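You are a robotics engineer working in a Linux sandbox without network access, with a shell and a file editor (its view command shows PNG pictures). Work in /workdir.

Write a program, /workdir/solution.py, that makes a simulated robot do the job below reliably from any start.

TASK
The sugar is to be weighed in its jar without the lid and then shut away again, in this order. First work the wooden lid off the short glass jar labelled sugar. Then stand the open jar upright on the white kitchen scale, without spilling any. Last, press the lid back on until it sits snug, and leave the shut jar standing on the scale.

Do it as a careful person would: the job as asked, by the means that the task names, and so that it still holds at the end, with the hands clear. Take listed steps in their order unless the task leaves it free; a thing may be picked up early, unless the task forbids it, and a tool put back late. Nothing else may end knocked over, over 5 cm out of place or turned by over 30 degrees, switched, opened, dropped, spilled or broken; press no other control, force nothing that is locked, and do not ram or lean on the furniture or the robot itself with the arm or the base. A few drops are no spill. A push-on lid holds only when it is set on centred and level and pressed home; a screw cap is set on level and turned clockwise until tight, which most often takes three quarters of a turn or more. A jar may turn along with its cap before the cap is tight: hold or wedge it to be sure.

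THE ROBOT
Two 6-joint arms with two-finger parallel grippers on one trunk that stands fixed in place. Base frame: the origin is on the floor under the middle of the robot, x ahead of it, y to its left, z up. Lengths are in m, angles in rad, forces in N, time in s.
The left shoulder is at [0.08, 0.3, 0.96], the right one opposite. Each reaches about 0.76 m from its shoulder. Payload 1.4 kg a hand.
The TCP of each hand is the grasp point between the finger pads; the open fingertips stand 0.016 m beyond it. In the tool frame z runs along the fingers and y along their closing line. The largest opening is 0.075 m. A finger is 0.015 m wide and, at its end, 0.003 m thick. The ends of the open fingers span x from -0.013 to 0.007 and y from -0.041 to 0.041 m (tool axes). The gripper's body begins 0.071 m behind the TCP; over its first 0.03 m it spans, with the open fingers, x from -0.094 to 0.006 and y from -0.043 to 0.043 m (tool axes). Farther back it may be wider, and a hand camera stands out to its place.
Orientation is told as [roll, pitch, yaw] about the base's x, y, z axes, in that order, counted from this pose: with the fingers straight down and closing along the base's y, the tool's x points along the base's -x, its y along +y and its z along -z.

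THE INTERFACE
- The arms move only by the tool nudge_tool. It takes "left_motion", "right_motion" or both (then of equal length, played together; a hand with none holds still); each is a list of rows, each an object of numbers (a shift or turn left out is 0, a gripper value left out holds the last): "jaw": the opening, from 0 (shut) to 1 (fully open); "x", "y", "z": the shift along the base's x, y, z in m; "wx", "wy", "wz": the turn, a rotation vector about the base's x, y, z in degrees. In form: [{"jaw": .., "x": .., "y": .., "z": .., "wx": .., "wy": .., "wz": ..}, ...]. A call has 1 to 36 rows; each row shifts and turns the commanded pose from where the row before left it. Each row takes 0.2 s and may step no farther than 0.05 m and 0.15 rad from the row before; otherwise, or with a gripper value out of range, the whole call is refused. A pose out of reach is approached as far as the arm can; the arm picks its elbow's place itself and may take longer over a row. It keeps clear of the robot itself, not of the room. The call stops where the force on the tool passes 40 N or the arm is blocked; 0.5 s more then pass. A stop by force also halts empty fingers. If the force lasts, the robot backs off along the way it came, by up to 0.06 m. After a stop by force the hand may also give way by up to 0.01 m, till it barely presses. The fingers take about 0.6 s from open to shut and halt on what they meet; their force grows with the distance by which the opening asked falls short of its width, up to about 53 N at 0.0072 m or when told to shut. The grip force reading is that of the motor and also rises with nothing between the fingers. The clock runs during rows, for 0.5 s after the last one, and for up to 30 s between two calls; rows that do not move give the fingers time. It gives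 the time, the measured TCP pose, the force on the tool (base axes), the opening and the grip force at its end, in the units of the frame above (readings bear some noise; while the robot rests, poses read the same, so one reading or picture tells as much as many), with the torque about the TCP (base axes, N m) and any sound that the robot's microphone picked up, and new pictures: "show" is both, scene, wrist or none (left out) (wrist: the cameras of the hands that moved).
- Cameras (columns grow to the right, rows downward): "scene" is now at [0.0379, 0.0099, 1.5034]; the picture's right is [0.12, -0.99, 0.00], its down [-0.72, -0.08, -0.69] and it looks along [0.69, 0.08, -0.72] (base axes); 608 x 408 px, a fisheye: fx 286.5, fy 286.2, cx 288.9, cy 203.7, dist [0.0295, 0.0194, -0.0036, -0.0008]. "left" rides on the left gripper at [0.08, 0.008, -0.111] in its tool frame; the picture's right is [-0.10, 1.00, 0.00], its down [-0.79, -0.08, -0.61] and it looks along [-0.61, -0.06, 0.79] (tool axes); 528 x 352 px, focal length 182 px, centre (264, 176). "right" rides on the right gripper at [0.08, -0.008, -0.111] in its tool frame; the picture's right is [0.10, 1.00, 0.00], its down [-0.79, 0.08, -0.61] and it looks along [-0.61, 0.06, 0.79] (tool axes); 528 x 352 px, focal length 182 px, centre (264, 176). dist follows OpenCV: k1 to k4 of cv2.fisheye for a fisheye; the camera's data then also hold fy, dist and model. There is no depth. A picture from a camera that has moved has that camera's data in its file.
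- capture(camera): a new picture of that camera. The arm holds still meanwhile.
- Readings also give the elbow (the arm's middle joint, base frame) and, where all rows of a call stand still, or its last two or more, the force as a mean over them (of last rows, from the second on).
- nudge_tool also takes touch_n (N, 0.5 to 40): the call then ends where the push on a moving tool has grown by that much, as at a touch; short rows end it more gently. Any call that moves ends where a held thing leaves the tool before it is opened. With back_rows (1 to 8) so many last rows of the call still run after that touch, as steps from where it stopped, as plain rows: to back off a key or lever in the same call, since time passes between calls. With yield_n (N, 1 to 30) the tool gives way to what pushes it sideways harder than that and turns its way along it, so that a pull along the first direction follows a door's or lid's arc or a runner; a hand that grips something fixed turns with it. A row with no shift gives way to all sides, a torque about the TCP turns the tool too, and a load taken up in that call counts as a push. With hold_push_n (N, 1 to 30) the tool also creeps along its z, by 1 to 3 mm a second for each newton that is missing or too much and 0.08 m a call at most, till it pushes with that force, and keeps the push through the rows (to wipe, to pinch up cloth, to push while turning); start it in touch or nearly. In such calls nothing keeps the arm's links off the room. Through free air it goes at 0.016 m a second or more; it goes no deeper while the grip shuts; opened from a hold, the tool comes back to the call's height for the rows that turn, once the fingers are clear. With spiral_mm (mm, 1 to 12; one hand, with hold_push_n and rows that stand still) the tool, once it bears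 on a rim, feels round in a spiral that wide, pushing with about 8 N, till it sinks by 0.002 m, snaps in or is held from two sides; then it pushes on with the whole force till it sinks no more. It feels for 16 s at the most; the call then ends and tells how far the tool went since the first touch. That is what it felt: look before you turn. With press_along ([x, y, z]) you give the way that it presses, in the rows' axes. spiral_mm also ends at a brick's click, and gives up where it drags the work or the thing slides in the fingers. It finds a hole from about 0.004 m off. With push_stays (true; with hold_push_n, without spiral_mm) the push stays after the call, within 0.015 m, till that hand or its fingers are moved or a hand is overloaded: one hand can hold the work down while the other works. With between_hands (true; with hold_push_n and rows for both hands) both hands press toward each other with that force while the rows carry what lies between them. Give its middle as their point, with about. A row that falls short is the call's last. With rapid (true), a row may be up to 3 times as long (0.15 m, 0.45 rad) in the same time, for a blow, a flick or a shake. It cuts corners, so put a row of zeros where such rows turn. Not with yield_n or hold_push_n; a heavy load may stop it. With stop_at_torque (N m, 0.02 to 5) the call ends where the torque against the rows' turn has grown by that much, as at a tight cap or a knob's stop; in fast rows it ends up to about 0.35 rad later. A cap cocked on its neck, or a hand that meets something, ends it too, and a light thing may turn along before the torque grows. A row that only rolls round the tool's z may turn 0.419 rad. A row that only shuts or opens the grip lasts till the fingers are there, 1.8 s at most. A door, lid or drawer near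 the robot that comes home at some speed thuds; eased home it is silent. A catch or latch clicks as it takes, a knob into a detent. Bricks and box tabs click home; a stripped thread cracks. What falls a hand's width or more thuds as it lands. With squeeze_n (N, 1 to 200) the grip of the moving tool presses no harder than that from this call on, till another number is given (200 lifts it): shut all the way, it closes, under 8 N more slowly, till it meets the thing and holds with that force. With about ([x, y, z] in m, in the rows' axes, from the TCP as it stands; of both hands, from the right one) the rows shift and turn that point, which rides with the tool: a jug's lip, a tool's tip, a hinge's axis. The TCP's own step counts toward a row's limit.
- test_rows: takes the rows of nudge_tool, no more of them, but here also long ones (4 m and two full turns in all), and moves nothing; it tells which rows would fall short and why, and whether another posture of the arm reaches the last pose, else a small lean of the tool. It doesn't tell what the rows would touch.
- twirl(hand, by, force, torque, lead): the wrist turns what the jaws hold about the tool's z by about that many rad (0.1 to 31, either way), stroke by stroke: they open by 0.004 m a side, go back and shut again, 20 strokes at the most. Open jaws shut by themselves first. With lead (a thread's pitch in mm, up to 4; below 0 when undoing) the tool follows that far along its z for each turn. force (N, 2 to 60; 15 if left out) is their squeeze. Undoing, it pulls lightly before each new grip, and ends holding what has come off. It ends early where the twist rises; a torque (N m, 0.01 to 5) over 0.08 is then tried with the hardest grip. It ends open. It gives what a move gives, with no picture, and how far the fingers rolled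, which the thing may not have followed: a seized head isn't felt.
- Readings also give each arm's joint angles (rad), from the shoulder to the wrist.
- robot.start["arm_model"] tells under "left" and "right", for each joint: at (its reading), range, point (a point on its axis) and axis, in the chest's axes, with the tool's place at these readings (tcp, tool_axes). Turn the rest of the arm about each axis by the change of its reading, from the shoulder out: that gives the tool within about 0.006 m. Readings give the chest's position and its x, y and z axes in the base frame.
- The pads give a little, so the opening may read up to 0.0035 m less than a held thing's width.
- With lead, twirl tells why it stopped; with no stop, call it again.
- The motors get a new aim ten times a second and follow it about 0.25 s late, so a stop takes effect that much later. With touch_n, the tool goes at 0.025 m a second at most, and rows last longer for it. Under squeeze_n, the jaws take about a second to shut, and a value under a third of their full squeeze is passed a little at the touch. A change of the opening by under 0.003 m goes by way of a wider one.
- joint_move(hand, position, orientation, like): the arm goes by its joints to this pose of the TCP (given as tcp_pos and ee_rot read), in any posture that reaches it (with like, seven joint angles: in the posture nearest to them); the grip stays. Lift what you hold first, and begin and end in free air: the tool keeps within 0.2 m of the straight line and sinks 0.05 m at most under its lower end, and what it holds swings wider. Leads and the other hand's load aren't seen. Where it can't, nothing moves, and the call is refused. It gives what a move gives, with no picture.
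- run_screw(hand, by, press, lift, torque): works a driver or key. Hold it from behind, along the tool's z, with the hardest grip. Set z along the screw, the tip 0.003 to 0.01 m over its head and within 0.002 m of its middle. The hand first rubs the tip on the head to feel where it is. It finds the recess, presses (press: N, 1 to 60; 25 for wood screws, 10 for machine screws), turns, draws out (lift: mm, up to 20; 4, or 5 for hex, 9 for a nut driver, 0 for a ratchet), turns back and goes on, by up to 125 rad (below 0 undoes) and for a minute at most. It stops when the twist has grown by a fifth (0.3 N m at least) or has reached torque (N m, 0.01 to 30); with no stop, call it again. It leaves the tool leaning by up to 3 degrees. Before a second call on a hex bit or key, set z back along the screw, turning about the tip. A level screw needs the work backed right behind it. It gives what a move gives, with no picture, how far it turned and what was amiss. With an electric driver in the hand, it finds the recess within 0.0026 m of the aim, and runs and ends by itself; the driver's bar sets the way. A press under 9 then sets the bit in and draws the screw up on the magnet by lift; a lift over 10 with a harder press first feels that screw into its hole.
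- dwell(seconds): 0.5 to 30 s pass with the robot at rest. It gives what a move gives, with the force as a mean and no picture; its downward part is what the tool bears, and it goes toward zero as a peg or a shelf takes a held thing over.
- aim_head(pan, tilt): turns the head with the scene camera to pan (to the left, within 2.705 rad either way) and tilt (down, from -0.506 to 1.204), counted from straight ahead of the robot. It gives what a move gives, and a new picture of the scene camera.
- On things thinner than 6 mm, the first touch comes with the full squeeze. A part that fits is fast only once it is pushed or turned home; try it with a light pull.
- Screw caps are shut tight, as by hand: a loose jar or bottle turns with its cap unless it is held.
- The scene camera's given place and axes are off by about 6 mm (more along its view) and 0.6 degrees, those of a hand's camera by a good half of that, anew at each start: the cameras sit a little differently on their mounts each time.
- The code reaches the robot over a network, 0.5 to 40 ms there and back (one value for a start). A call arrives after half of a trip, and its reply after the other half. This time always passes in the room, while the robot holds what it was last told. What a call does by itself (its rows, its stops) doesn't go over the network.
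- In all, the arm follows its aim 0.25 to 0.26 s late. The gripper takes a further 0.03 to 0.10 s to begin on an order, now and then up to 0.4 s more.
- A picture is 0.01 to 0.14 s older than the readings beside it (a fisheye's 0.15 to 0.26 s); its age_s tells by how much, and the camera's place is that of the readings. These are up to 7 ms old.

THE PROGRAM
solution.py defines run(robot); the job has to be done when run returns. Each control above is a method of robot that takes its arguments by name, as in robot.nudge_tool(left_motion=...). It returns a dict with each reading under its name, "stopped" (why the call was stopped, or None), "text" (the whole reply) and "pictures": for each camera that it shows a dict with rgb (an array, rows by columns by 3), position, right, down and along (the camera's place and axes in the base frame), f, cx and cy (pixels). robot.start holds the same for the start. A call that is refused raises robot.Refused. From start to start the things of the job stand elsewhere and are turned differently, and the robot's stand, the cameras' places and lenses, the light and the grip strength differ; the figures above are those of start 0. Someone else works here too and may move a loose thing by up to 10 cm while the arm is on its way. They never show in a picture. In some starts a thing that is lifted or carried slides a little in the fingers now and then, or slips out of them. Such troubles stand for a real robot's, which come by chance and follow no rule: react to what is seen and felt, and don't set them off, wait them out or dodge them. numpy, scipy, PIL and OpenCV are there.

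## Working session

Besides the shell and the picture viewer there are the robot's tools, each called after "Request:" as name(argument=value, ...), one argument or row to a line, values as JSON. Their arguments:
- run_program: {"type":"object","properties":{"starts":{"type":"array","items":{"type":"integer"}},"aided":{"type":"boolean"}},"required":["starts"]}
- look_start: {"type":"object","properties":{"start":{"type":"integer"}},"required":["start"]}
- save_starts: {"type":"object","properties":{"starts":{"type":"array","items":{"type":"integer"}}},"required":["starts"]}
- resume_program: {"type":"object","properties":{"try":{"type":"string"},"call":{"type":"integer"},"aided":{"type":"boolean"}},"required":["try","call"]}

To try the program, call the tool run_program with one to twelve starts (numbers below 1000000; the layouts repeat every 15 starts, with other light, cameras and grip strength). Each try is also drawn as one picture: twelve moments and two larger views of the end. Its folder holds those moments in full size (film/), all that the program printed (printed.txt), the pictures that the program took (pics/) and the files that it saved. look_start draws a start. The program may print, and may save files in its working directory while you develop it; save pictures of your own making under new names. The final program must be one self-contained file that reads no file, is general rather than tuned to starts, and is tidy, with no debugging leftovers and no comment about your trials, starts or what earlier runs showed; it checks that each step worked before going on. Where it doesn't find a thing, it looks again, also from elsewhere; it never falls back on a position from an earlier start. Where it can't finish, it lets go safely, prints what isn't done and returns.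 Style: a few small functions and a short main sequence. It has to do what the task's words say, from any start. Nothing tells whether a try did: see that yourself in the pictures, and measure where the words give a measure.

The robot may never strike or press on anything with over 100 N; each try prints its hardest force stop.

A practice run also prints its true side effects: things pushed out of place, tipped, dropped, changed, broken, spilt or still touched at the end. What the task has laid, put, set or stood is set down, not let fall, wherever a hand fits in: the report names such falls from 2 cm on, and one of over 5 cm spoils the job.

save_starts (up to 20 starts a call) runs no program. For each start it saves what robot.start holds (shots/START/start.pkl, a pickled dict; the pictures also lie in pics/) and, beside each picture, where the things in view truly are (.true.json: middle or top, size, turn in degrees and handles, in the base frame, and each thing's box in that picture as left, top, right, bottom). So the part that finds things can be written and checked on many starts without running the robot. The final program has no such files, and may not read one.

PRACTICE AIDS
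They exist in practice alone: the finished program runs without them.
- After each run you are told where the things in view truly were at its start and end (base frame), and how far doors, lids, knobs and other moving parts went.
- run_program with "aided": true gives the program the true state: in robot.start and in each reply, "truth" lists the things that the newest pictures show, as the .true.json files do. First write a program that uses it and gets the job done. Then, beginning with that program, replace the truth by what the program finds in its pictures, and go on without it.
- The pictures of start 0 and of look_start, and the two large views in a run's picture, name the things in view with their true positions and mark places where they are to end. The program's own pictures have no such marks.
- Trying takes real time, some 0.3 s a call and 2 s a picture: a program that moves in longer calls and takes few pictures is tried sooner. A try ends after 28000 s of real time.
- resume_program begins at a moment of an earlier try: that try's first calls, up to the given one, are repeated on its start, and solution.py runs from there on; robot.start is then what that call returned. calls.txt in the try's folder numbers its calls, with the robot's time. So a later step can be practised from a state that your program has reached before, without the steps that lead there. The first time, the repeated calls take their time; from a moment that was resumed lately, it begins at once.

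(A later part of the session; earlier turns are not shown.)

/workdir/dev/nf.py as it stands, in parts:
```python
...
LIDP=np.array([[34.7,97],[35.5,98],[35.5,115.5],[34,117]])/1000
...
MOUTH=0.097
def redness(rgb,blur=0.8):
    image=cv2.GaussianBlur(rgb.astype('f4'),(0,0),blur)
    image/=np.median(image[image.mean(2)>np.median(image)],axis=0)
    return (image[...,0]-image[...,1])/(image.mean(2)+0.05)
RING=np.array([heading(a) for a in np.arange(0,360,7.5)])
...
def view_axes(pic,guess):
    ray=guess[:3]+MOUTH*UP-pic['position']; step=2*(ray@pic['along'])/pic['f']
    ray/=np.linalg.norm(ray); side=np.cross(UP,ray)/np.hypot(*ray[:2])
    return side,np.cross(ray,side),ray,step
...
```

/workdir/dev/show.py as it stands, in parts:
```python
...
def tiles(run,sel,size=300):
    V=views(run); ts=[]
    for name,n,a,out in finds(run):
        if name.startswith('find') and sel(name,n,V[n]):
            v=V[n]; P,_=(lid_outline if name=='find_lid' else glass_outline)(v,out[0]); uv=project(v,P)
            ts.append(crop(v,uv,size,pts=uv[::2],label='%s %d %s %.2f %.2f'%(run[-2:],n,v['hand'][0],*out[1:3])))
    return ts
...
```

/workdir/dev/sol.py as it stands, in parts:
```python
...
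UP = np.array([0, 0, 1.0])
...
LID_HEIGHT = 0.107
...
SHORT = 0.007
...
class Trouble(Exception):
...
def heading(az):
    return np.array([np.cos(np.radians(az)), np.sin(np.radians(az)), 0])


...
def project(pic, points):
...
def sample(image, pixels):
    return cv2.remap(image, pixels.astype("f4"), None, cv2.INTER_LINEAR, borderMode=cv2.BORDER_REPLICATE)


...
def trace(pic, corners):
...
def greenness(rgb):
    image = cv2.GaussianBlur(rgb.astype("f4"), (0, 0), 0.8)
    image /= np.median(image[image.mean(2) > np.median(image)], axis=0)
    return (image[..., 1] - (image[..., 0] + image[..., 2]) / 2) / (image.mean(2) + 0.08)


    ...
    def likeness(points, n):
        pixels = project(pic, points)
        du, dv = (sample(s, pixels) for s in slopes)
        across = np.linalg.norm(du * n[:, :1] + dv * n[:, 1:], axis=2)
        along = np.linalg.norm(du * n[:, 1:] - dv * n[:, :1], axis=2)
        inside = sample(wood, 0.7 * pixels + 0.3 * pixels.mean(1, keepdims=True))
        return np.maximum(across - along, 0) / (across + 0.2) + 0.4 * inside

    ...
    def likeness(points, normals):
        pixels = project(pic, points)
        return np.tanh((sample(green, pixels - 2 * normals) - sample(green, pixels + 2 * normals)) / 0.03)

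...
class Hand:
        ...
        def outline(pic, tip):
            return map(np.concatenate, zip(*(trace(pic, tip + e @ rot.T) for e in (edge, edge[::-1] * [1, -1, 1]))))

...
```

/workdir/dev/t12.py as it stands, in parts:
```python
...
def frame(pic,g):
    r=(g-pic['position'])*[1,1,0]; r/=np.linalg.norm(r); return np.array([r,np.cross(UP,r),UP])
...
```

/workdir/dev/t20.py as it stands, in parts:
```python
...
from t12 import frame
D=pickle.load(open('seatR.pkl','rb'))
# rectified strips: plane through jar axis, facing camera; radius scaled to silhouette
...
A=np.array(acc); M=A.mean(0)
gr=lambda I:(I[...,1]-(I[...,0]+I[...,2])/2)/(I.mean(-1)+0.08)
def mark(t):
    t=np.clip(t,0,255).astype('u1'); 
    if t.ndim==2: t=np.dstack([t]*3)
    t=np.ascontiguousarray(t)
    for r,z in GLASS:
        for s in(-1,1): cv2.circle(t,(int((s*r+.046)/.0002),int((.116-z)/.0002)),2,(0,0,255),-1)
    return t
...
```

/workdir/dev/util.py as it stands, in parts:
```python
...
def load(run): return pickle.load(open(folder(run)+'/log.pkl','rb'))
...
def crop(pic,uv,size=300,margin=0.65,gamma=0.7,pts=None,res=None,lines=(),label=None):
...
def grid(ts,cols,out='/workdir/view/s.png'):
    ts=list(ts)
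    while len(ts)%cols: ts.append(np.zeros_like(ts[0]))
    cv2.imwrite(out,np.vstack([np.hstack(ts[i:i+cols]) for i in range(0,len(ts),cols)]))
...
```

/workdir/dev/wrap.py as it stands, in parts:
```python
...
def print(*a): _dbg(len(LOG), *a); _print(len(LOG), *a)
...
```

View /workdir/view/s.png

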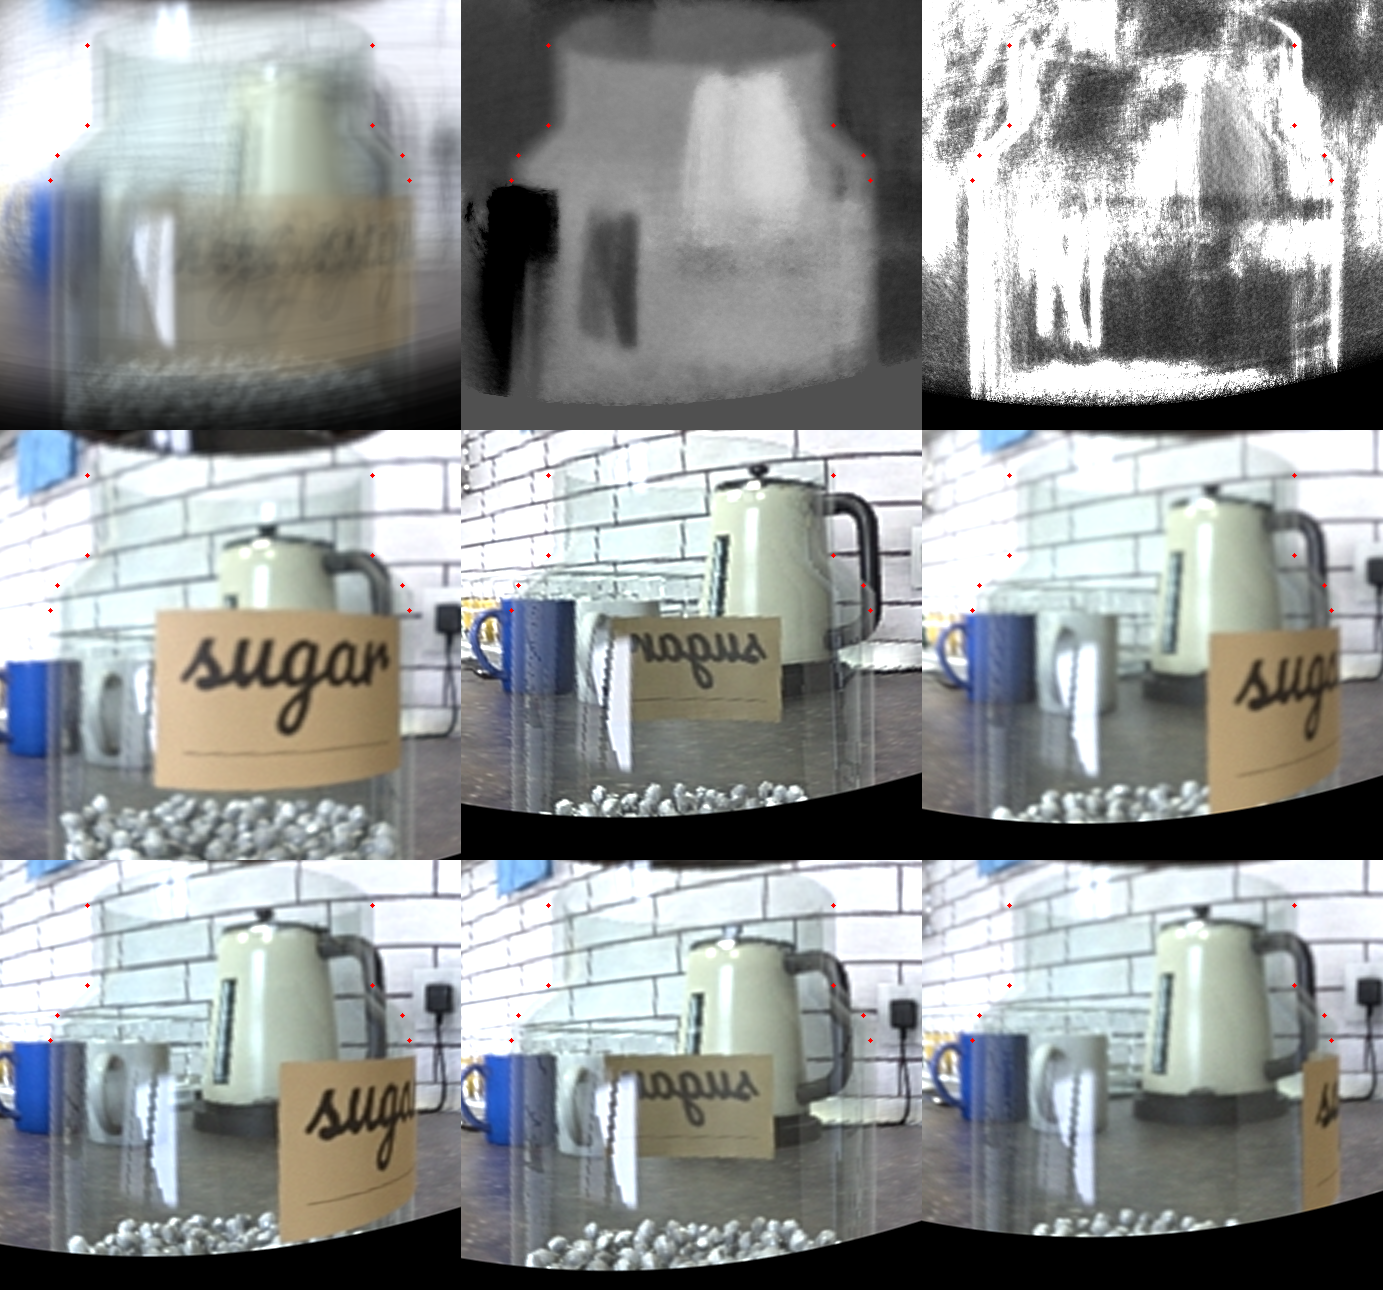

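```bash
cd /workdir/dev; cat >> t20.py <<'E'
Gm=cv2.GaussianBlur(np.median(gr(A),0).astype('f4'),(0,0),2); Lm=cv2.GaussianBlur(np.median(np.abs(np.gradient(A.mean(-1),axis=2)),0).astype('f4'),(0,0),1.5)
r=np.arange(-0.046,0.0461,0.0002)*1e3; z=np.arange(0.116,0.03,-0.0002)*1e3
g=np.gradient(Gm,axis=1)
def peaks(p,m):
    i=[k for k in range(1,len(p)-1) if m[k] and p[k]>p[k-1] and p[k]>=p[k+1]]; i=sorted(i,key=lambda k:-p[k])[:3]
    return ' '.join('%.1f(%.0f)'%(r[k],p[k]/p[i[0]]*9) for k in i)
for zz in list(range(110,74,-2))+[70,65,60,55,50]:
    i=np.abs(z-zz).argmin()
    print(zz,'| L',peaks(g[i],(r<-22)&(r>-40)),'| R',peaks(-g[i],(r>22)&(r<40)),'|| lumL',peaks(Lm[i],(r<-22)&(r>-40)),'| lumR',peaks(Lm[i],(r>22)&(r<40)))
for i,(a,b) in enumerate(((60,330),(330,410))): pass
crop_=lambda I:cv2.resize(I[0:260],None,fx=2.4,fy=2.4,interpolation=cv2.INTER_CUBIC)
m=M.mean(-1).astype('f4'); hp=m-cv2.GaussianBlur(m,(0,0),12)
grid([crop_(mark(np.median(gr(A),0)*3000+90)),crop_(mark(hp*3000+128))],1)
E
python t20.py
```

```text
110 | L -24.4(9) -25.6(7) -27.4(6) | R 26.4(9) 28.0(6) 30.6(1) || lumL -31.0(9) -26.0(8) -37.2(6) | lumR 27.2(9) 23.0(3) 34.6(2)
108 | L -27.2(9) -31.2(2) -35.6(1) | R 28.4(9) 35.6(1) 22.4(0) || lumL -27.6(9) -32.2(7) -36.8(4) | lumR 28.8(9) 26.4(3) 22.6(2)
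106 | L -27.2(9) -31.2(2) -37.8(1) | R 28.8(9) 39.0(1) 36.6(0) || lumL -27.8(9) -25.0(6) -32.4(5) | lumR 28.8(9) 26.2(6) 22.8(3)
104 | L -27.2(9) -25.0(7) -36.6(1) | R 28.2(9) 26.6(9) 36.6(1) || lumL -27.8(9) -25.2(6) -33.8(5) | lumR 29.0(9) 26.2(7) 38.6(1)
102 | L -27.0(9) -26.0(9) -22.4(1) | R 26.4(9) 28.4(9) 23.0(2) || lumL -27.8(9) -25.2(7) -34.4(5) | lumR 28.8(9) 26.2(8) 32.4(1)
100 | L -25.2(9) -27.2(9) -33.8(2) | R 28.2(9) 26.4(6) 24.4(5) || lumL -27.8(9) -25.2(7) -34.6(4) | lumR 28.8(9) 26.4(6) 31.8(1)
98 | L -27.2(9) -25.0(8) -34.6(1) | R 28.4(9) 26.8(7) 23.0(3) || lumL -27.8(9) -25.2(7) -31.2(3) | lumR 29.2(9) 27.0(5) 24.0(4)
96 | L -25.2(9) -27.2(9) -35.6(2) | R 28.8(9) 26.0(8) 23.2(4) || lumL -27.8(9) -25.2(7) -24.4(7) | lumR 29.4(9) 27.0(5) 24.4(2)
94 | L -25.0(9) -27.0(8) -35.2(1) | R 29.0(9) 26.8(7) 23.6(3) || lumL -27.8(9) -25.2(7) -32.4(4) | lumR 30.8(9) 29.0(9) 32.2(6)
92 | L -25.4(9) -26.6(8) -37.4(1) | R 29.0(9) 26.2(7) 30.8(2) || lumL -27.8(9) -25.4(5) -32.4(3) | lumR 31.0(9) 29.6(7) 32.2(6)
90 | L -28.4(9) -26.8(9) -33.8(2) | R 28.8(9) 31.0(8) 26.2(7) || lumL -29.2(9) -26.2(6) -34.0(5) | lumR 31.0(9) 27.2(3) 23.4(2)
88 | L -28.6(9) -30.4(6) -33.4(4) | R 23.0(9) 32.0(5) 29.4(4) || lumL -31.6(9) -28.2(6) -34.6(5) | lumR 32.2(9) 29.4(7) 37.8(4)
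86 | L -32.2(9) -30.4(9) -36.4(2) | R 23.0(9) 34.0(6) 31.2(5) || lumL -33.2(9) -34.2(9) -30.6(5) | lumR 31.4(9) 32.8(6) 27.6(5)
84 | L -34.8(9) -31.8(8) -36.0(7) | R 22.2(9) 23.0(9) 36.2(9) || lumL -35.4(9) -32.4(6) -22.4(4) | lumR 28.0(9) 33.2(9) 29.2(9)
82 | L -35.4(9) -32.8(8) -25.2(2) | R 23.0(9) 36.8(7) 27.8(7) || lumL -35.8(9) -33.6(7) -37.8(5) | lumR 32.6(9) 29.6(9) 36.8(9)
80 | L -33.0(9) -35.4(9) -28.0(4) | R 23.6(9) 36.6(8) 28.6(6) || lumL -35.8(9) -33.2(6) -34.2(6) | lumR 29.4(9) 37.0(7) 32.8(7)
78 | L -33.2(9) -26.8(6) -35.8(6) | R 36.6(9) 28.6(9) 33.8(7) || lumL -35.8(9) -24.6(6) -25.6(6) | lumR 32.6(9) 36.8(9) 29.6(8)
76 | L -36.2(9) -33.6(7) -26.8(6) | R 36.4(9) 34.0(5) 27.2(4) || lumL -36.0(9) -25.4(6) -33.2(5) | lumR 36.8(9) 34.6(4) 32.6(4)
70 | L -36.2(9) -33.4(7) -26.6(6) | R 35.6(9) 36.8(9) 31.4(4) || lumL -35.8(9) -23.4(9) -25.8(8) | lumR 34.0(9) 36.8(8) 30.4(7)
65 | L -36.2(9) -33.6(5) -26.8(4) | R 36.4(9) 35.2(8) 32.8(6) || lumL -35.8(9) -25.2(7) -33.0(5) | lumR 36.8(9) 25.6(8) 29.4(8)
60 | L -36.2(9) -33.4(4) -28.4(2) | R 36.8(9) 33.4(2) 32.0(2) || lumL -36.0(9) -22.0(8) -33.2(6) | lumR 36.6(9) 33.2(5) 30.2(4)
55 | L -36.2(9) -33.6(4) -29.4(2) | R 37.0(9) 35.6(8) 34.2(7) || lumL -35.8(9) -33.2(8) -22.2(8) | lumR 36.6(9) 28.8(4) 32.0(4)
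50 | L -36.4(9) -33.6(4) -29.6(3) | R 37.0(9) 34.2(6) 24.6(1) || lumL -33.2(9) -35.8(9) -22.2(6) | lumR 36.6(9) 28.6(4) 33.8(3)
```

View /workdir/view/s.png

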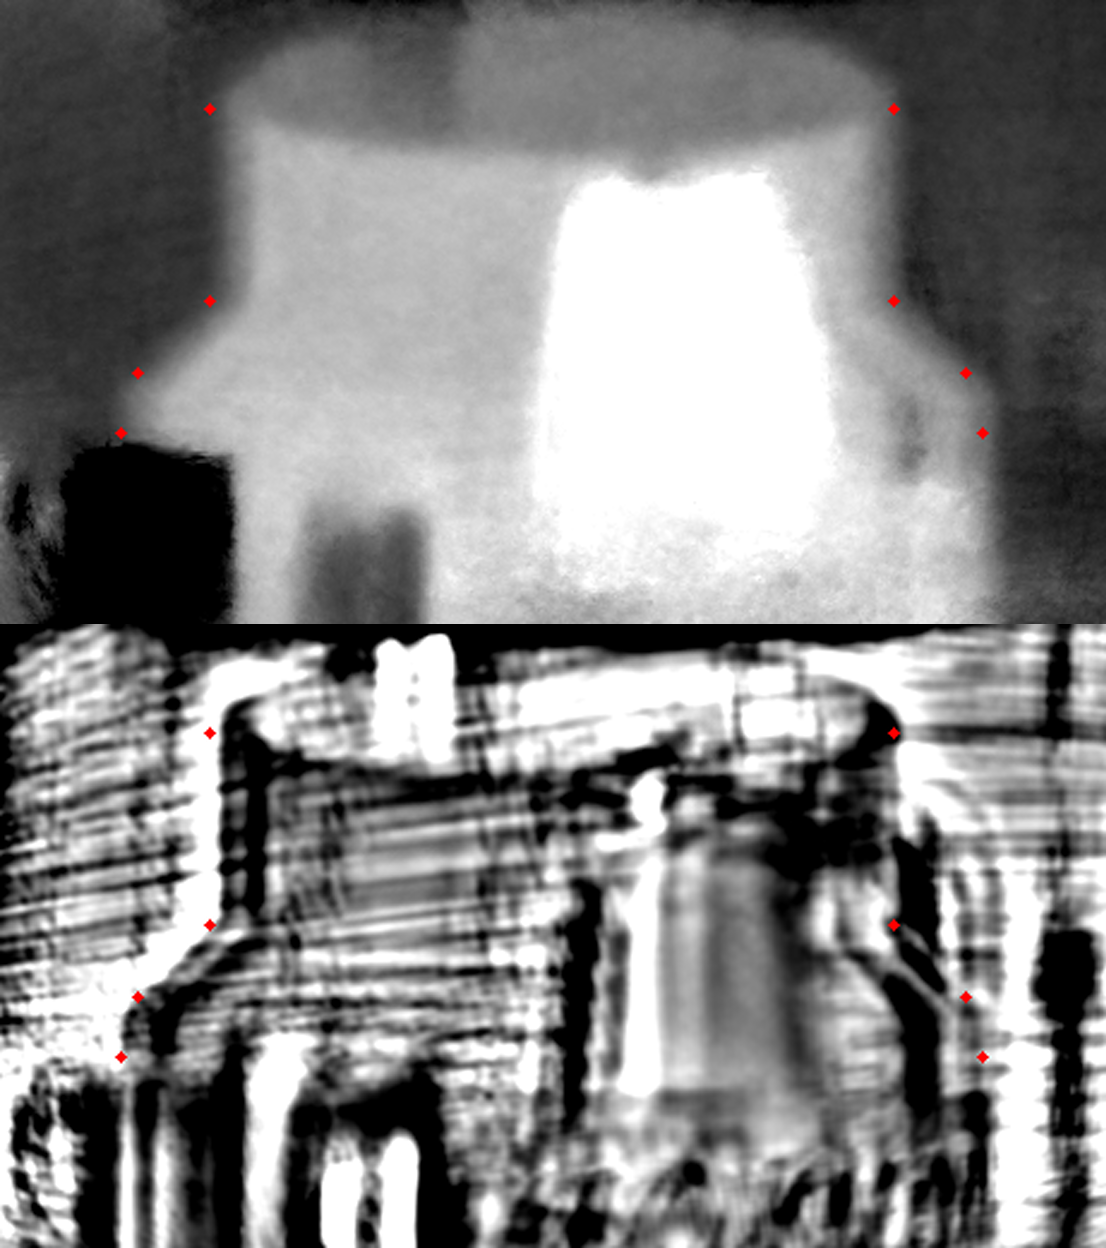

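```bash
cd /workdir/dev; cat > nf2.py <<'E'
from util import *
from nf import redness,RING,MOUTH,LIDP,lid_out,view_axes
GL=np.array([[36,8],[36,83.5],[28,91],[28,107.3]])/1000
WALL=np.array([[2.6,0],[2.6,1],[2.6,1],[2.6,0]])/1000
def glass_out(pic,pose):
    eye=pic['position']-pose[:3]; near=np.degrees(np.arctan2(eye[1],eye[0])); parts=[]
    for prof in (GL,GL-WALL):
        sides=np.degrees(np.arccos(prof[:,0]/np.hypot(*eye[:2])))
        rim=np.linspace(-sides[-1],sides[-1]-360*(eye[2]>GL[-1,1]),14)[1:-1]
        profile=np.r_[prof,[prof[-1]]*len(rim),prof[::-1]]; turns=near+np.r_[-sides,rim,sides[::-1]]
        parts.append(trace(pic,pose[:3]+np.array([r*heading(az)+z*UP for (r,z),az in zip(profile,turns)])))
    return [np.concatenate(p) for p in zip(*parts)]
def best(pic,outline,likeness,pose,moves,counts,most=400):
    points,normals=outline(pic,pose)
    pixels=project(pic,points)
    keep=np.flatnonzero(((pixels>0)&(pixels<[527,351])).all(1)); keep=keep[::1+len(keep)//most]
    if len(keep)<10: return 0,pose
    points,normals=points[keep],normals[keep]
    tries=(np.indices(2*np.array(counts)+1).reshape(len(counts),-1).T-counts)@moves
    moved=points+tries[:,None,:3]+np.cross(tries[:,None,3:],points-pose[:3]-MOUTH*UP)
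    score=likeness(project(pic,moved),normals).mean(1)
    return score.max(),pose+tries[score.argmax()]
def step_across(image,d,k):
    return lambda px,n: np.tanh((sample(image,px-d*n)-sample(image,px+d*n))/k)
def edge_across(rgb,k,blur=0.6):
    root=cv2.GaussianBlur(np.sqrt(rgb.astype('f4')),(0,0),blur)
    def f(px,n):
        a=np.linalg.norm(sample(root,px-0.7*n)-sample(root,px+0.7*n),axis=-1)
        return a/(a+k)
    return f
def moves_of(pic,guess):
    side,up,ray,step=view_axes(pic,guess)
    return np.c_[np.array([side,up,4*ray])*step/2,np.zeros((3,3))]
def locate(pic,outline,coarse,fine,guess,spans,turn=None):
    M=moves_of(pic,guess); size=np.linalg.norm(M,axis=1)
    C=M*[[2],[2],[1]]; n=(np.array(spans)/np.linalg.norm(C,axis=1)).round().astype(int)
    tilts=[np.zeros(6)]
    if turn is not None:
        tilts=np.radians(np.arange(-20,21,4))[:,None]*np.r_[0,0,0,turn]; M=np.r_[M,[np.r_[0,0,0,turn]*size[0]/0.03]]
    score,pose=max((best(pic,outline,coarse,guess+t+k*C[1],C[[0,2]],n[[0,2]],80) for t in tilts for k in range(-n[1],n[1]+1)),key=lambda f:f[0])
    for s in (0.8,0.4,0.2):
        s2,pose=best(pic,outline,fine,pose,M*s,[2]*len(M))
    return pose,score,s2
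E
cat > t21.py <<'E'
from nf2 import *
from t12 import frame
D=pickle.load(open('seatR.pkl','rb'))
rng=np.random.default_rng(0); res={}
for d in D:
    v=d['pic']; G=d['G']
    g0=np.r_[G+rng.normal(size=3)*0.003,0,0,0]; F=frame(v,G)
    gr=greenness(v['rgb']); red=redness(v['rgb']); co=step_across(gr,2,0.03); 
    fg=step_across(gr,0.8,0.015); fb=step_across(gr-red,0.8,0.03); fe=edge_across(v['rgb'],0.25);fe2=edge_across(v['rgb'],0.1)
    for name,fine in (('green',fg),('both',fb),('edge',fe),('g+e',lambda p,n:fg(p,n)+fe(p,n)),('g+2e',lambda p,n:fg(p,n)+2*fe(p,n)),('g+2e2',lambda p,n:fg(p,n)+2*fe2(p,n))):
        q,sc,s=locate(v,glass_out,co,fine,g0,(0.01,0.01,0.012))
        res.setdefault(name,[]).append(np.r_[F@(q[:3]-G)*1e3,sc*10,s*10])
for k,E in res.items():
    E=np.array(E); print(k,'mean',E.mean(0),'std',E.std(0),'min',E.min(0),'max',E.max(0))
print(np.array(res['g+2e'])[:,0])
E
time python t21.py
```

```text
green mean [-1.8 -0.5  0.4  6.1  5.9] std [2.8 1.1 2.  0.5 0.5] min [-5.3 -6.4 -8.8  4.2  4. ] max [15.9  0.5  2.1  6.7  6.7]
both mean [-1.5 -0.5  0.7  6.1  4.1] std [3.1 1.4 2.2 0.5 0.8] min [-7.5 -8.1 -9.5  4.2  1.6] max [10.5  1.7  3.4  6.7  5.5]
edge mean [-1.2 -0.5  0.5  6.1  7.5] std [3.1 1.3 1.9 0.5 0.3] min [-4.2 -8.3 -9.6  4.2  6.7] max [17.   1.2  3.3  6.7  8.1]
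g+e mean [-1.7 -0.6  0.4  6.1 13.3] std [2.7 1.3 1.9 0.5 0.8] min [-3.8 -8.4 -9.   4.2 10.4] max [13.9  0.5  2.   6.7 14.8]
g+2e mean [-1.6 -0.6  0.4  6.1 20.7] std [2.7 1.3 1.8 0.5 1. ] min [-3.8 -8.3 -9.   4.2 17. ] max [13.9  0.4  2.3  6.7 22.9]
g+2e2 mean [-1.5 -0.6  0.4  6.1 23.1] std [3.1 1.2 1.8 0.5 0.8] min [-3.9 -8.3 -9.   4.2 20.1] max [18.6  0.4  2.   6.7 24.8]
[-2.3 -2.8 -3.2 -2.6 -2.8 -1.1 -0.7 -1.1 -2.6 -1.9 -1.8 -3.  -2.7 -2.4 -1.7 -1.  -1.6 -3.2 -3.2 -0.9 -1.4 -1.2 -1.6 -0.6 -2.  13.9 -1.2 -1.5 -1.5 -2.4 -0.5 -0.9 13.  -2.4 -1.4 -2.  -2.2 -2.7 -2.7 -2.2 -2.4 -3.2 -3.8
 -3.7 -1.6 -1.7 -1.7 -2.9 -2.3 -1.4 -2.4 -2.   0.7 -2.4 -2.8 -2.5  0.4 -2.9  1.  -2.8 -2.7 -2.3 -2.8 -3.5 -3.4 -1.2 -1.8 -1.6 -1.2 -1.6 -1.8]
real	0m27.663s
user	0m25.746s
sys	0m0.621s
```

```bash
cd /workdir/dev; cat > t22.py <<'E'
from nf2 import *
from t12 import frame
D=pickle.load(open('seatR.pkl','rb'))
rng=np.random.default_rng(0); ts=[]
for i,d in enumerate(D):
    v=d['pic']; G=d['G']
    g0=np.r_[G+rng.normal(size=3)*0.003,0,0,0]; F=frame(v,G)
    gr=greenness(v['rgb']); co=step_across(gr,2,0.03); 
    fg=step_across(gr,0.8,0.015); fe=edge_across(v['rgb'],0.25)
    q,sc,s=locate(v,glass_out,co,lambda p,n:fg(p,n)+2*fe(p,n),g0,(0.01,0.01,0.012))
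    e=F@(q[:3]-G)*1e3
    if abs(e[0]+2)>2 or abs(e[1]+.4)>1.2 or abs(e[2]-.8)>2:
        q2,sc2,s2=locate(v,glass_out,co,lambda p,n:fg(p,n)+2*fe(p,n),np.r_[G,0,0,0],(0.002,0.002,0.002))
        print(d['run'],d['n'],e,'%.2f %.2f'%(sc,s),(d['L']-d['J'])*1e3,'near truth',F@(q2[:3]-G)*1e3,'%.2f %.2f'%(sc2,s2))
        uv=project(v,glass_out(v,q)[0]); ts.append(crop(v,uv[uv[:,1]>0],400,0.58,0.7,pts=uv,label=d['run']+' %d'%d['n']))
grid(ts,4)
E
time python t22.py
```

```text
021_start14 157 [13.9 -8.3 -2.4] 0.43 1.75 [ 4.  0. 31.] near truth [-2.1 -0.6  0.6] 0.43 1.95
021_start3 131 [13.  -6.7 -3.8] 0.42 1.70 [ 3.  0. 21.] near truth [-1.7  0.1  1.3] 0.44 1.99
022_start15 137 [-1.7 -0.5 -4.5] 0.62 2.07 [ 1.  0. 27.] near truth [-1.7 -0.5  1.4] 0.64 2.16
022_start17 134 [ 0.7 -0.3  1.5] 0.59 1.93 [ 1. -2. 28.] near truth [ 0.4 -0.3  1.2] 0.58 1.93
022_start22 147 [ 0.4  0.4 -9. ] 0.63 2.03 [ 0. -1.  7.] near truth [-2.4 -0.3  0.6] 0.51 1.76
022_start22 152 [-2.9 -0.2 -6.3] 0.62 2.01 [ 0. -1. 10.] near truth [ 0.4  0.7 -3.4] 0.51 1.81
022_start22 156 [ 1.   0.1 -1.8] 0.62 2.07 [ 1. -1. 14.] near truth [ 1.3  0.1 -1.5] 0.63 2.07
022_start25 130 [-1.6 -1.  -3.1] 0.49 1.85 [ 2. -3. 32.] near truth [-1.5 -1.1  1. ] 0.48 1.90
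real	0m7.922s
user	0m7.629s
sys	0m0.265s
```

View /workdir/view/s.png

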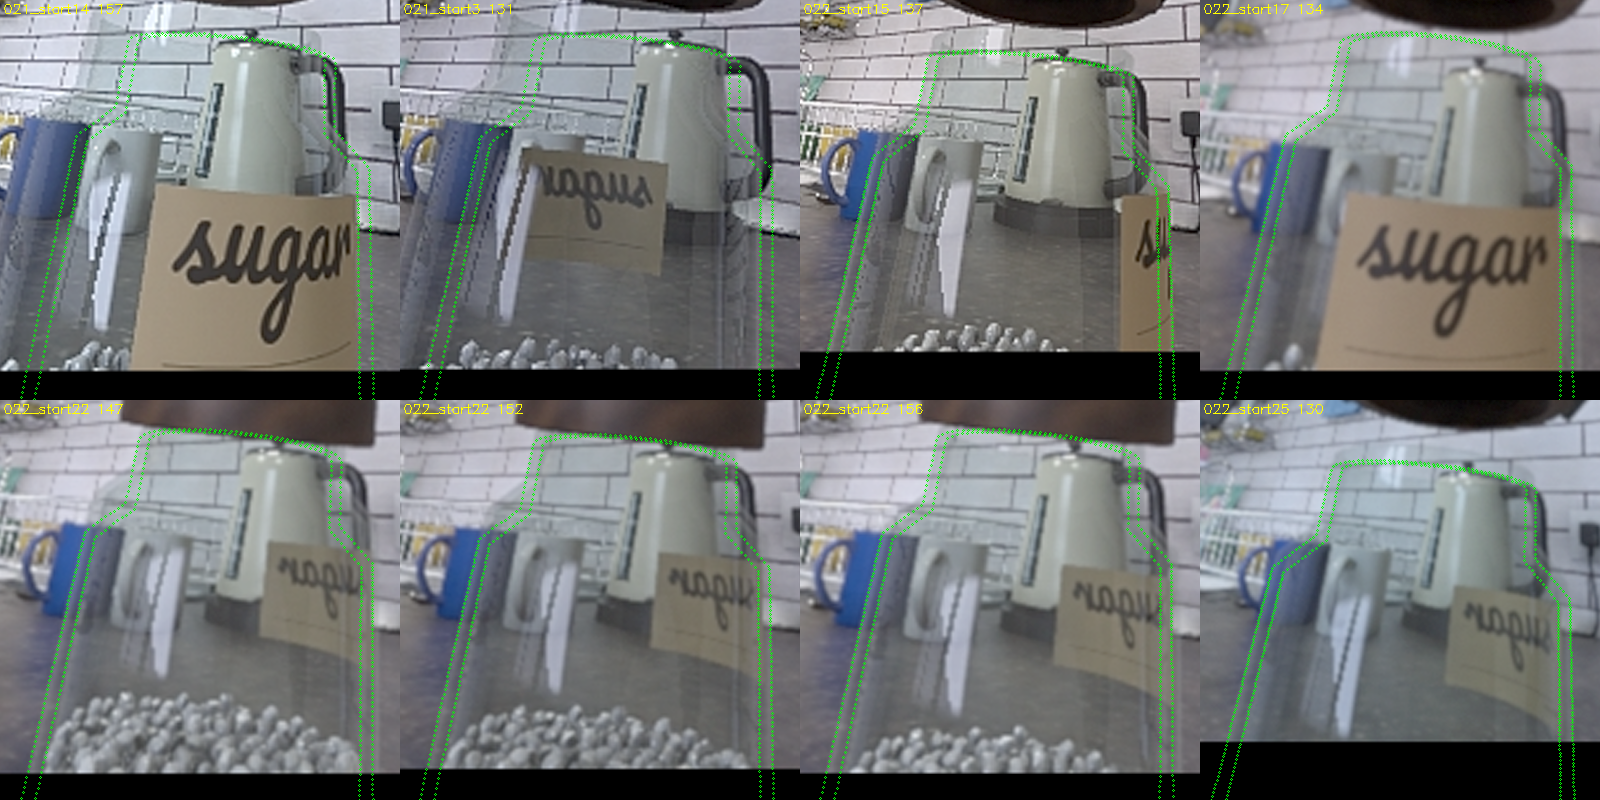

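```bash
cd /workdir/dev; cat > nf3.py <<'E'
from util import *
MOUTH=0.097
GLASS=np.array([[36,8],[36,83.5],[28,91],[28,107.3]])/1000
WALL=0.0026
LID=np.array([[34.7,97],[35.5,98],[35.5,115.5],[34,117]])/1000
def lid_outline(pic,pose):
    points=np.array([r*heading(az)+(z-MOUTH)*UP for r,z in LID for az in np.arange(0,360,7.5)])
    points=pose[:3]+MOUTH*UP+Rot.from_rotvec(pose[3:]).apply(points)
    hull=cv2.convexHull(project(pic,points).astype('f4'),returnPoints=False)[:,0]
    return trace(pic,points[np.r_[hull,hull[0]]])
def glass_outline(pic,pose):
    eye=pic['position']-pose[:3]; near=np.degrees(np.arctan2(eye[1],eye[0])); parts=[]
    for inner in (False,True):
        wall=GLASS-[inner*WALL,0]
        sides=np.degrees(np.arccos(wall[:,0]/np.hypot(*eye[:2])))
        rim=np.linspace(-sides[-1],sides[-1]-360*(inner!=(eye[2]>wall[-1,1])),14)[1:-1]
        profile,turns=np.r_[wall,[wall[-1]]*len(rim),wall[::-1]],near+np.r_[-sides,rim,sides[::-1]]
        parts.append(trace(pic,pose[:3]+np.array([r*heading(az)+z*UP for (r,z),az in zip(profile,turns)])))
    return [np.concatenate(p) for p in zip(*parts)]
def best(pic,outline,likeness,pose,moves,counts,most):
    points,normals=outline(pic,pose)
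    pixels=project(pic,points)
    keep=np.flatnonzero(((pixels>0)&(pixels<pic['rgb'].shape[1::-1])).all(1)); keep=keep[::1+len(keep)//most]
    if len(keep)<20: return 0,pose
    points,normals=points[keep],normals[keep]
    tries=(np.indices(2*np.array(counts)+1).reshape(len(counts),-1).T-counts)@moves
    moved=points+tries[:,None,:3]+np.cross(tries[:,None,3:],points-pose[:3]-MOUTH*UP)
    score=likeness(project(pic,moved),normals).mean(1)
    return score.max(),pose+tries[score.argmax()]
def tint(rgb,mix):
    image=cv2.GaussianBlur(rgb.astype('f4'),(0,0),0.8)
    image/=np.median(image[image.mean(2)>np.median(image)],axis=0)
    return image@np.float32(mix)/(image.mean(2)+0.06)
def locate(pic,outline,mix,guess,span,hinge=None,we=2,ke=0.25,K=5,wc=1):
    colour,root=tint(pic['rgb'],mix),cv2.GaussianBlur(np.sqrt(pic['rgb'].astype('f4')),(0,0),0.6)
    def coarse(pixels,normals,reach=2):
        return np.tanh(sample(colour,pixels-reach*normals)-sample(colour,pixels+reach*normals))
    def fine(pixels,normals):
        edge=np.linalg.norm(sample(root,pixels-0.7*normals)-sample(root,pixels+0.7*normals),axis=-1)
        return (wc*coarse(pixels,normals,1)+we*edge/(edge+ke))/(wc+we)
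    ray=guess+MOUTH*UP-pic['position']; pixel=ray@pic['along']/pic['f']; ray/=np.linalg.norm(ray)
    side=np.cross(UP,ray)/np.hypot(*ray[:2])
    moves=np.c_[np.array([np.cross(ray,side),side,2*ray])*2*pixel,np.zeros((3,3))]
    counts=np.ceil(np.array([min(span,0.025),span,span/2])/(2*pixel)).astype(int)
    tilts=[np.zeros(6)]
    if hinge is not None:
        moves=np.r_[moves,[np.r_[0,0,0,hinge*0.05]]]; tilts=np.arange(-7,8)[:,None]*moves[3]; counts[1]=2
    found=sorted((best(pic,outline,coarse,np.r_[guess,0,0,0]+t+k*moves[0],moves[1:3],counts[1:],80) for t in tilts for k in range(-counts[0],counts[0]+1)),key=lambda f:-f[0])[:K]
    c=found[0][0]
    for s in (0.5,0.25,0.12):
        found=[best(pic,outline,fine,p,moves*s,[2]*len(moves),300) for _,p in found]
    score,pose=max(found,key=lambda f:f[0])
    return pose,c,score
GM=np.array([-0.5,1,-0.5])/0.03
LM=np.array([1,-1,0])/0.1
E
cat > t23.py <<'E'
from nf3 import *
from t12 import frame
from multiprocessing import Pool
cv2.setNumThreads(1)
D=pickle.load(open('seatR.pkl','rb'))
def one(a):
    i,kw,kl=a; d=D[i]; v=d['pic']; rng=np.random.default_rng(i)
    p,c,s=locate(v,lid_outline,LM,v['tcp']+SHORT*heading(35)-LID_HEIGHT*UP,0.025,v['rot'][:,1],**kl)
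    G=p[:3]+Rot.from_rotvec(p[3:]).apply(0.01*UP)-0.01*UP-(d['L']-d['J'])
    q,c2,s2=locate(v,glass_outline,GM,G+rng.normal(size=3)*0.003,0.012,**kw)
    t=np.degrees(p[3:]@v['rot'][:,1])
    return np.r_[frame(v,G)@(q[:3]-G)*1e3,t-np.sign(t)*d['tilt']*(d['tilt']>2),c*10,s*10,c2*10,s2*10]
if __name__=='__main__':
  import os; print(os.cpu_count())
  with Pool(4) as P:
    for kw,kl in (({},{}),({'we':1},{'ke':1}),({'we':4},{'ke':2,'we':6})):
        E=np.array(P.map(one,[(i,kw,kl) for i in range(len(D)) if D[i]['run']!='022_start22']))
        print(kw,kl,'\n mean',E.mean(0),'std',E.std(0),'min',E.min(0),'max',E.max(0))
E
time OMP_NUM_THREADS=1 python t23.py
```

```text
2
{} {} 
 mean [-2.9 -0.6 -0.1 -2.2  8.2  8.2  6.2  6.5] std [1.1 0.4 0.6 1.3 0.6 0.3 0.4 0.3] min [-6.3 -1.8 -1.8 -5.5  6.4  7.4  4.5  5.7] max [-0.3  0.3  1.2  2.9  8.9  8.7  6.9  7.1]
{'we': 1} {'ke': 1} 
 mean [-2.3 -0.6  0.2 -1.8  8.2  7.1  6.2  6. ] std [2.5 0.8 0.7 1.1 0.6 0.4 0.4 0.3] min [-5.8 -6.1 -1.6 -4.8  6.4  6.2  4.5  5. ] max [16.9  0.3  3.5  3.3  8.9  7.8  6.8  6.6]
{'we': 4} {'ke': 2, 'we': 6} 
 mean [-1.5 -0.5  0.6 -1.4  8.2  6.4  6.2  6.9] std [2.7 0.8 0.8 0.9 0.6 0.4 0.4 0.3] min [-4.2 -5.5 -1.2 -3.4  6.4  5.6  4.6  6.1] max [19.   0.6  4.1  2.7  8.9  7.1  6.8  7.5]
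real	4m28.462s
user	8m0.515s
sys	0m10.046s
```

```bash
cd /workdir/dev; cat > nf4.py <<'E'
from util import *
from scipy.ndimage import maximum_filter
MOUTH=0.097
GLASS=np.array([[36,8],[36,83.5],[28,91],[28,107.3]])/1000
WALL=0.0026
LID=np.array([[34.7,97],[35.5,98],[35.5,115.5],[34,117]])/1000
def turned(profile,az):
    r,z=np.transpose(profile); return np.stack(np.broadcast_arrays(r*np.cos(az),r*np.sin(az),z),-1).reshape(-1,3)
def lid_outline(pic,pose):
    points=pose[:3]+MOUTH*UP+Rot.from_rotvec(pose[3:]).apply(turned(LID-[0,MOUTH],np.arange(48)[:,None]*np.pi/24))
    hull=cv2.convexHull(project(pic,points).astype('f4'),returnPoints=False)[:,0]
    return trace(pic,points[np.r_[hull,hull[0]]])
def glass_outline(pic,pose):
    eye,parts=pic['position']-pose[:3],[]
    for inner in (False,True):
        wall=GLASS-[inner*WALL,0]
        sides=np.arccos(np.minimum(wall[:,0]/np.hypot(*eye[:2]),1))
        rim=np.linspace(-sides[-1],sides[-1]-2*np.pi*(inner!=(eye[2]>wall[-1,1])),14)[1:-1]
        parts.append(trace(pic,pose[:3]+turned(np.r_[wall,[wall[-1]]*len(rim),wall[::-1]],np.arctan2(eye[1],eye[0])+np.r_[-sides,rim,sides[::-1]])))
    return [np.concatenate(p) for p in zip(*parts)]
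def scan(pic,outline,likeness,pose,moves,counts,most):
    points,normals=outline(pic,pose)
    pixels=project(pic,points)
    keep=np.flatnonzero(((pixels>0)&(pixels<pic['rgb'].shape[1::-1])).all(1)); keep=keep[::1+len(keep)//most]
    tries=(np.indices(2*np.array(counts)+1).reshape(len(counts),-1).T-counts)@moves
    if len(keep)<20: return np.c_[np.zeros(len(tries)),pose+tries]
    points,normals=points[keep],normals[keep]
    moved=points+tries[:,None,:3]+np.cross(tries[:,None,3:],points-pose[:3]-MOUTH*UP)
    return np.c_[likeness(project(pic,moved),normals).mean(1),pose+tries]
def tint(rgb,mix):
    image=cv2.GaussianBlur(rgb.astype('f4'),(0,0),0.8)
    image/=np.median(image[image.mean(2)>np.median(image)],axis=0)
    return image@np.float32(mix)/(image.mean(2)+0.06)
def locate(pic,outline,mix,guess,span,hinge=None,we=2,ke=0.25,K=6,wc=1):
    colour,root=tint(pic['rgb'],mix),cv2.GaussianBlur(np.sqrt(pic['rgb'].astype('f4')),(0,0),0.6)
    def coarse(pixels,normals,reach=2):
        return np.tanh(sample(colour,pixels-reach*normals)-sample(colour,pixels+reach*normals))
    def fine(pixels,normals):
        edge=np.linalg.norm(sample(root,pixels-0.7*normals)-sample(root,pixels+0.7*normals),axis=-1)
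        return (wc*coarse(pixels,normals,1)+we*edge/(edge+ke))/(wc+we)
    ray=guess+MOUTH*UP-pic['position']; step=2*ray@pic['along']/pic['f']; ray/=np.linalg.norm(ray)
    side=np.cross(UP,ray)/np.hypot(*ray[:2])
    moves=np.c_[np.array([np.cross(ray,side),side,2*ray])*step,np.zeros((3,3))]
    counts=np.ceil(np.array([min(span,0.025),span,span/2])/step).astype(int)
    tilts=[np.zeros(6)]
    if hinge is not None:
        moves=np.r_[moves,[np.r_[0,0,0,hinge*0.05]]]; tilts=np.arange(-7,8)[:,None]*moves[3]; counts[1]=2
    found=np.array([[scan(pic,outline,coarse,np.r_[guess,0,0,0]+t+k*moves[0],moves[1:3],counts[1:],80) for k in range(-counts[0],counts[0]+1)] for t in tilts]).reshape(len(tilts),*2*counts+1,7)
    found=found[found[...,0]==maximum_filter(found[...,0],3)]
    found=found[np.argsort(-found[:,0])[:K]]
    for s in (0.5,0.25,0.12):
        found=np.concatenate([scan(pic,outline,fine,f[1:],moves*s,[2]*len(moves),300) for f in found])
        found=found[[found[:,0].argmax()]]
    pose=found[0,1:]
    return pose,scan(pic,outline,coarse,pose,moves,[0]*len(moves),300)[0,0],found[0,0]
GM=np.array([-0.5,1,-0.5])/0.03
LM=np.array([1,-1,0])/0.1
E
cat > t23.py <<'E'
from nf4 import *
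from t12 import frame
from multiprocessing import Pool
import time
cv2.setNumThreads(1)
D=[d for d in pickle.load(open('seatR.pkl','rb'))]
def lid(a):
    i,kw=a; v=D[i]['pic']; return locate(v,lid_outline,LM,v['tcp']+SHORT*heading(35)-LID_HEIGHT*UP,0.025,v['rot'][:,1],**kw)
def glass(a):
    i,kw=a; rng=np.random.default_rng(i); return locate(D[i]['pic'],glass_outline,GM,D[i]['G']+rng.normal(size=3)*0.003,0.012,**kw)
if __name__=='__main__':
  with Pool(2) as P:
    Ls={};Gs={}
    for kw in ({'ke':2,'we':6,'K':1},{'ke':1,'we':6,'K':1},{'ke':1,'wc':0,'K':1}):
        t=time.time(); Ls[str(kw)]=P.map(lid,[(i,kw) for i in range(len(D))]); print(time.time()-t)
    for kw in ({},{'ke':1,'we':6},{'ke':0.5,'we':3}):
        t=time.time(); Gs[str(kw)]=P.map(glass,[(i,kw) for i in range(len(D))]); print(time.time()-t)
  for a in Ls:
    for b in Gs:
        E=[]
        for d,(p,c,s),(q,c2,s2) in zip(D,Ls[a],Gs[b]):
            if d['run']=='022_start22': continue
            v=d['pic']; G=p[:3]+Rot.from_rotvec(p[3:]).apply(0.01*UP)-0.01*UP-(d['L']-d['J']); t=np.degrees(p[3:]@v['rot'][:,1])
            E.append(np.r_[frame(v,G)@(q[:3]-G)*1e3,t-np.sign(t)*d['tilt']*(d['tilt']>2),c*10,c2*10])
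        E=np.array(E); print(a,b,'\n mean',E.mean(0),'std',E.std(0),'min',E.min(0),'max',E.max(0))
E
time OMP_NUM_THREADS=1 python t23.py
```

```text
31.912904977798462
29.84909701347351
31.81329083442688
5.153912305831909
4.634113311767578
4.567497968673706
{'ke': 2, 'we': 6, 'K': 1} {} 
 mean [-1.8 -0.4  0.6 -1.4  7.8  6.2] std [1.2 0.4 0.6 1.  0.7 0.5] min [-4.2 -1.7 -1.3 -3.6  6.1  4.3] max [1.7 0.6 2.  2.7 8.9 6.7]
{'ke': 2, 'we': 6, 'K': 1} {'ke': 1, 'we': 6} 
 mean [-1.9 -0.5  0.6 -1.4  7.8  6.1] std [1.5 0.5 0.7 1.  0.7 0.5] min [-7.5 -1.9 -0.9 -3.6  6.1  4.3] max [2.1 0.5 2.  2.7 8.9 6.7]
{'ke': 2, 'we': 6, 'K': 1} {'ke': 0.5, 'we': 3} 
 mean [-1.7 -0.4  0.6 -1.4  7.8  6.2] std [1.2 0.4 0.6 1.  0.7 0.5] min [-4.5 -1.7 -1.3 -3.6  6.1  4.3] max [2.1 0.5 1.8 2.7 8.9 6.7]
{'ke': 1, 'we': 6, 'K': 1} {} 
 mean [-1.7 -0.4  0.7 -1.5  7.9  6.2] std [1.3 0.4 0.6 1.2 0.7 0.5] min [-4.7 -1.3 -1.3 -4.1  6.   4.3] max [1.4 0.6 1.9 3.7 8.9 6.7]
{'ke': 1, 'we': 6, 'K': 1} {'ke': 1, 'we': 6} 
 mean [-1.8 -0.5  0.7 -1.5  7.9  6.1] std [1.4 0.4 0.6 1.2 0.7 0.5] min [-5.8 -1.4 -0.9 -4.1  6.   4.3] max [1.7 0.5 1.9 3.7 8.9 6.7]
{'ke': 1, 'we': 6, 'K': 1} {'ke': 0.5, 'we': 3} 
 mean [-1.6 -0.4  0.7 -1.5  7.9  6.2] std [1.3 0.4 0.6 1.2 0.7 0.5] min [-4.8 -1.3 -1.3 -4.1  6.   4.3] max [1.8 0.6 1.8 3.7 8.9 6.7]
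{'ke': 1, 'wc': 0, 'K': 1} {} 
 mean [-1.3 -0.3  0.9 -1.3  7.6  6.2] std [1.2 0.5 0.6 0.8 0.8 0.5] min [-3.9 -1.3 -1.  -3.6  5.8  4.3] max [1.7 0.6 2.1 0.4 8.6 6.7]
{'ke': 1, 'wc': 0, 'K': 1} {'ke': 1, 'we': 6} 
 mean [-1.4 -0.3  0.9 -1.3  7.6  6.1] std [1.4 0.5 0.6 0.8 0.8 0.5] min [-5.9 -1.4 -0.6 -3.6  5.8  4.3] max [2.1 0.6 2.  0.4 8.6 6.7]
{'ke': 1, 'wc': 0, 'K': 1} {'ke': 0.5, 'we': 3} 
 mean [-1.2 -0.3  0.9 -1.3  7.6  6.2] std [1.2 0.4 0.6 0.8 0.8 0.5] min [-4.2 -1.3 -1.  -3.6  5.8  4.3] max [2.1 0.6 2.1 0.4 8.6 6.7]
real	1m48.930s
user	3m26.682s
sys	0m2.026s
```

```bash
cd /workdir/dev; sed -i 's/^GLASS=.*/GLASS=np.array([[36.3,8],[36.3,83.8],[28.3,91.3],[28.3,107.8]])\/1000/; s/for s in (0.5,0.25,0.12):/for s in (0.5,0.25,0.25,0.12,0.12,0.06):/' nf4.py
sed -i "s/for kw in ({'ke':2,'we':6,'K':1},{'ke':1,'we':6,'K':1},{'ke':1,'wc':0,'K':1}):/for kw in ({'ke':2,'we':10,'K':1},{'ke':1,'wc':0,'K':1},{'ke':0.5,'we':3,'K':1}):/; s/for kw in ({},{'ke':1,'we':6},{'ke':0.5,'we':3}):/for kw in ({},{'ke':0.5,'we':3},{'ke':0.25,'we':4}):/" t23.py; time OMP_NUM_THREADS=1 python t23.py
```

```text
34.550256967544556
34.48799967765808
34.3108344078064
4.338822364807129
4.4879515171051025
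4.667227029800415
{'ke': 2, 'we': 10, 'K': 1} {} 
 mean [-0.4 -0.3  0.5 -1.4  7.7  6.2] std [1.1 0.5 0.7 0.9 0.7 0.5] min [-2.5 -1.4 -1.1 -3.8  6.1  4.3] max [2.3 0.7 2.  2.7 8.9 6.7]
{'ke': 2, 'we': 10, 'K': 1} {'ke': 0.5, 'we': 3} 
 mean [-0.3 -0.3  0.5 -1.4  7.7  6.2] std [1.1 0.5 0.6 0.9 0.7 0.4] min [-2.5 -1.5 -1.1 -3.8  6.1  4.4] max [2.5 0.7 1.9 2.7 8.9 6.7]
{'ke': 2, 'we': 10, 'K': 1} {'ke': 0.25, 'we': 4} 
 mean [-0.3 -0.4  0.5 -1.4  7.7  6.2] std [1.1 0.5 0.7 0.9 0.7 0.4] min [-2.1 -1.5 -1.1 -3.8  6.1  4.3] max [2.5 0.7 2.  2.7 8.9 6.6]
{'ke': 1, 'wc': 0, 'K': 1} {} 
 mean [ 0.  -0.2  0.7 -1.3  7.6  6.2] std [1.1 0.5 0.6 0.8 0.8 0.5] min [-2.5 -1.2 -0.8 -2.9  5.9  4.3] max [2.6 0.7 2.1 0.3 8.7 6.7]
{'ke': 1, 'wc': 0, 'K': 1} {'ke': 0.5, 'we': 3} 
 mean [ 0.1 -0.2  0.8 -1.3  7.6  6.2] std [1.1 0.5 0.6 0.8 0.8 0.4] min [-2.5 -1.2 -0.7 -2.9  5.9  4.4] max [2.8 0.7 1.9 0.3 8.7 6.7]
{'ke': 1, 'wc': 0, 'K': 1} {'ke': 0.25, 'we': 4} 
 mean [ 0.1 -0.3  0.8 -1.3  7.6  6.2] std [1.  0.5 0.6 0.8 0.8 0.4] min [-2.  -1.2 -0.6 -2.9  5.9  4.3] max [2.8 0.7 2.1 0.3 8.7 6.6]
{'ke': 0.5, 'we': 3, 'K': 1} {} 
 mean [-1.1 -0.5  0.1 -1.7  8.   6.2] std [1.2 0.4 0.7 1.4 0.7 0.5] min [-4.4 -1.4 -1.5 -4.6  6.1  4.3] max [1.9 0.5 1.4 2.9 9.  6.7]
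{'ke': 0.5, 'we': 3, 'K': 1} {'ke': 0.5, 'we': 3} 
 mean [-1.  -0.5  0.1 -1.7  8.   6.2] std [1.2 0.4 0.7 1.4 0.7 0.4] min [-4.1 -1.4 -1.5 -4.6  6.1  4.4] max [2.  0.5 1.4 2.9 9.  6.7]
{'ke': 0.5, 'we': 3, 'K': 1} {'ke': 0.25, 'we': 4} 
 mean [-1.  -0.5  0.1 -1.7  8.   6.2] std [1.2 0.4 0.7 1.4 0.7 0.4] min [-4.4 -1.4 -1.5 -4.6  6.1  4.3] max [2.  0.5 1.5 2.9 9.  6.6]
real	1m57.833s
user	3m44.041s
sys	0m3.858s
```

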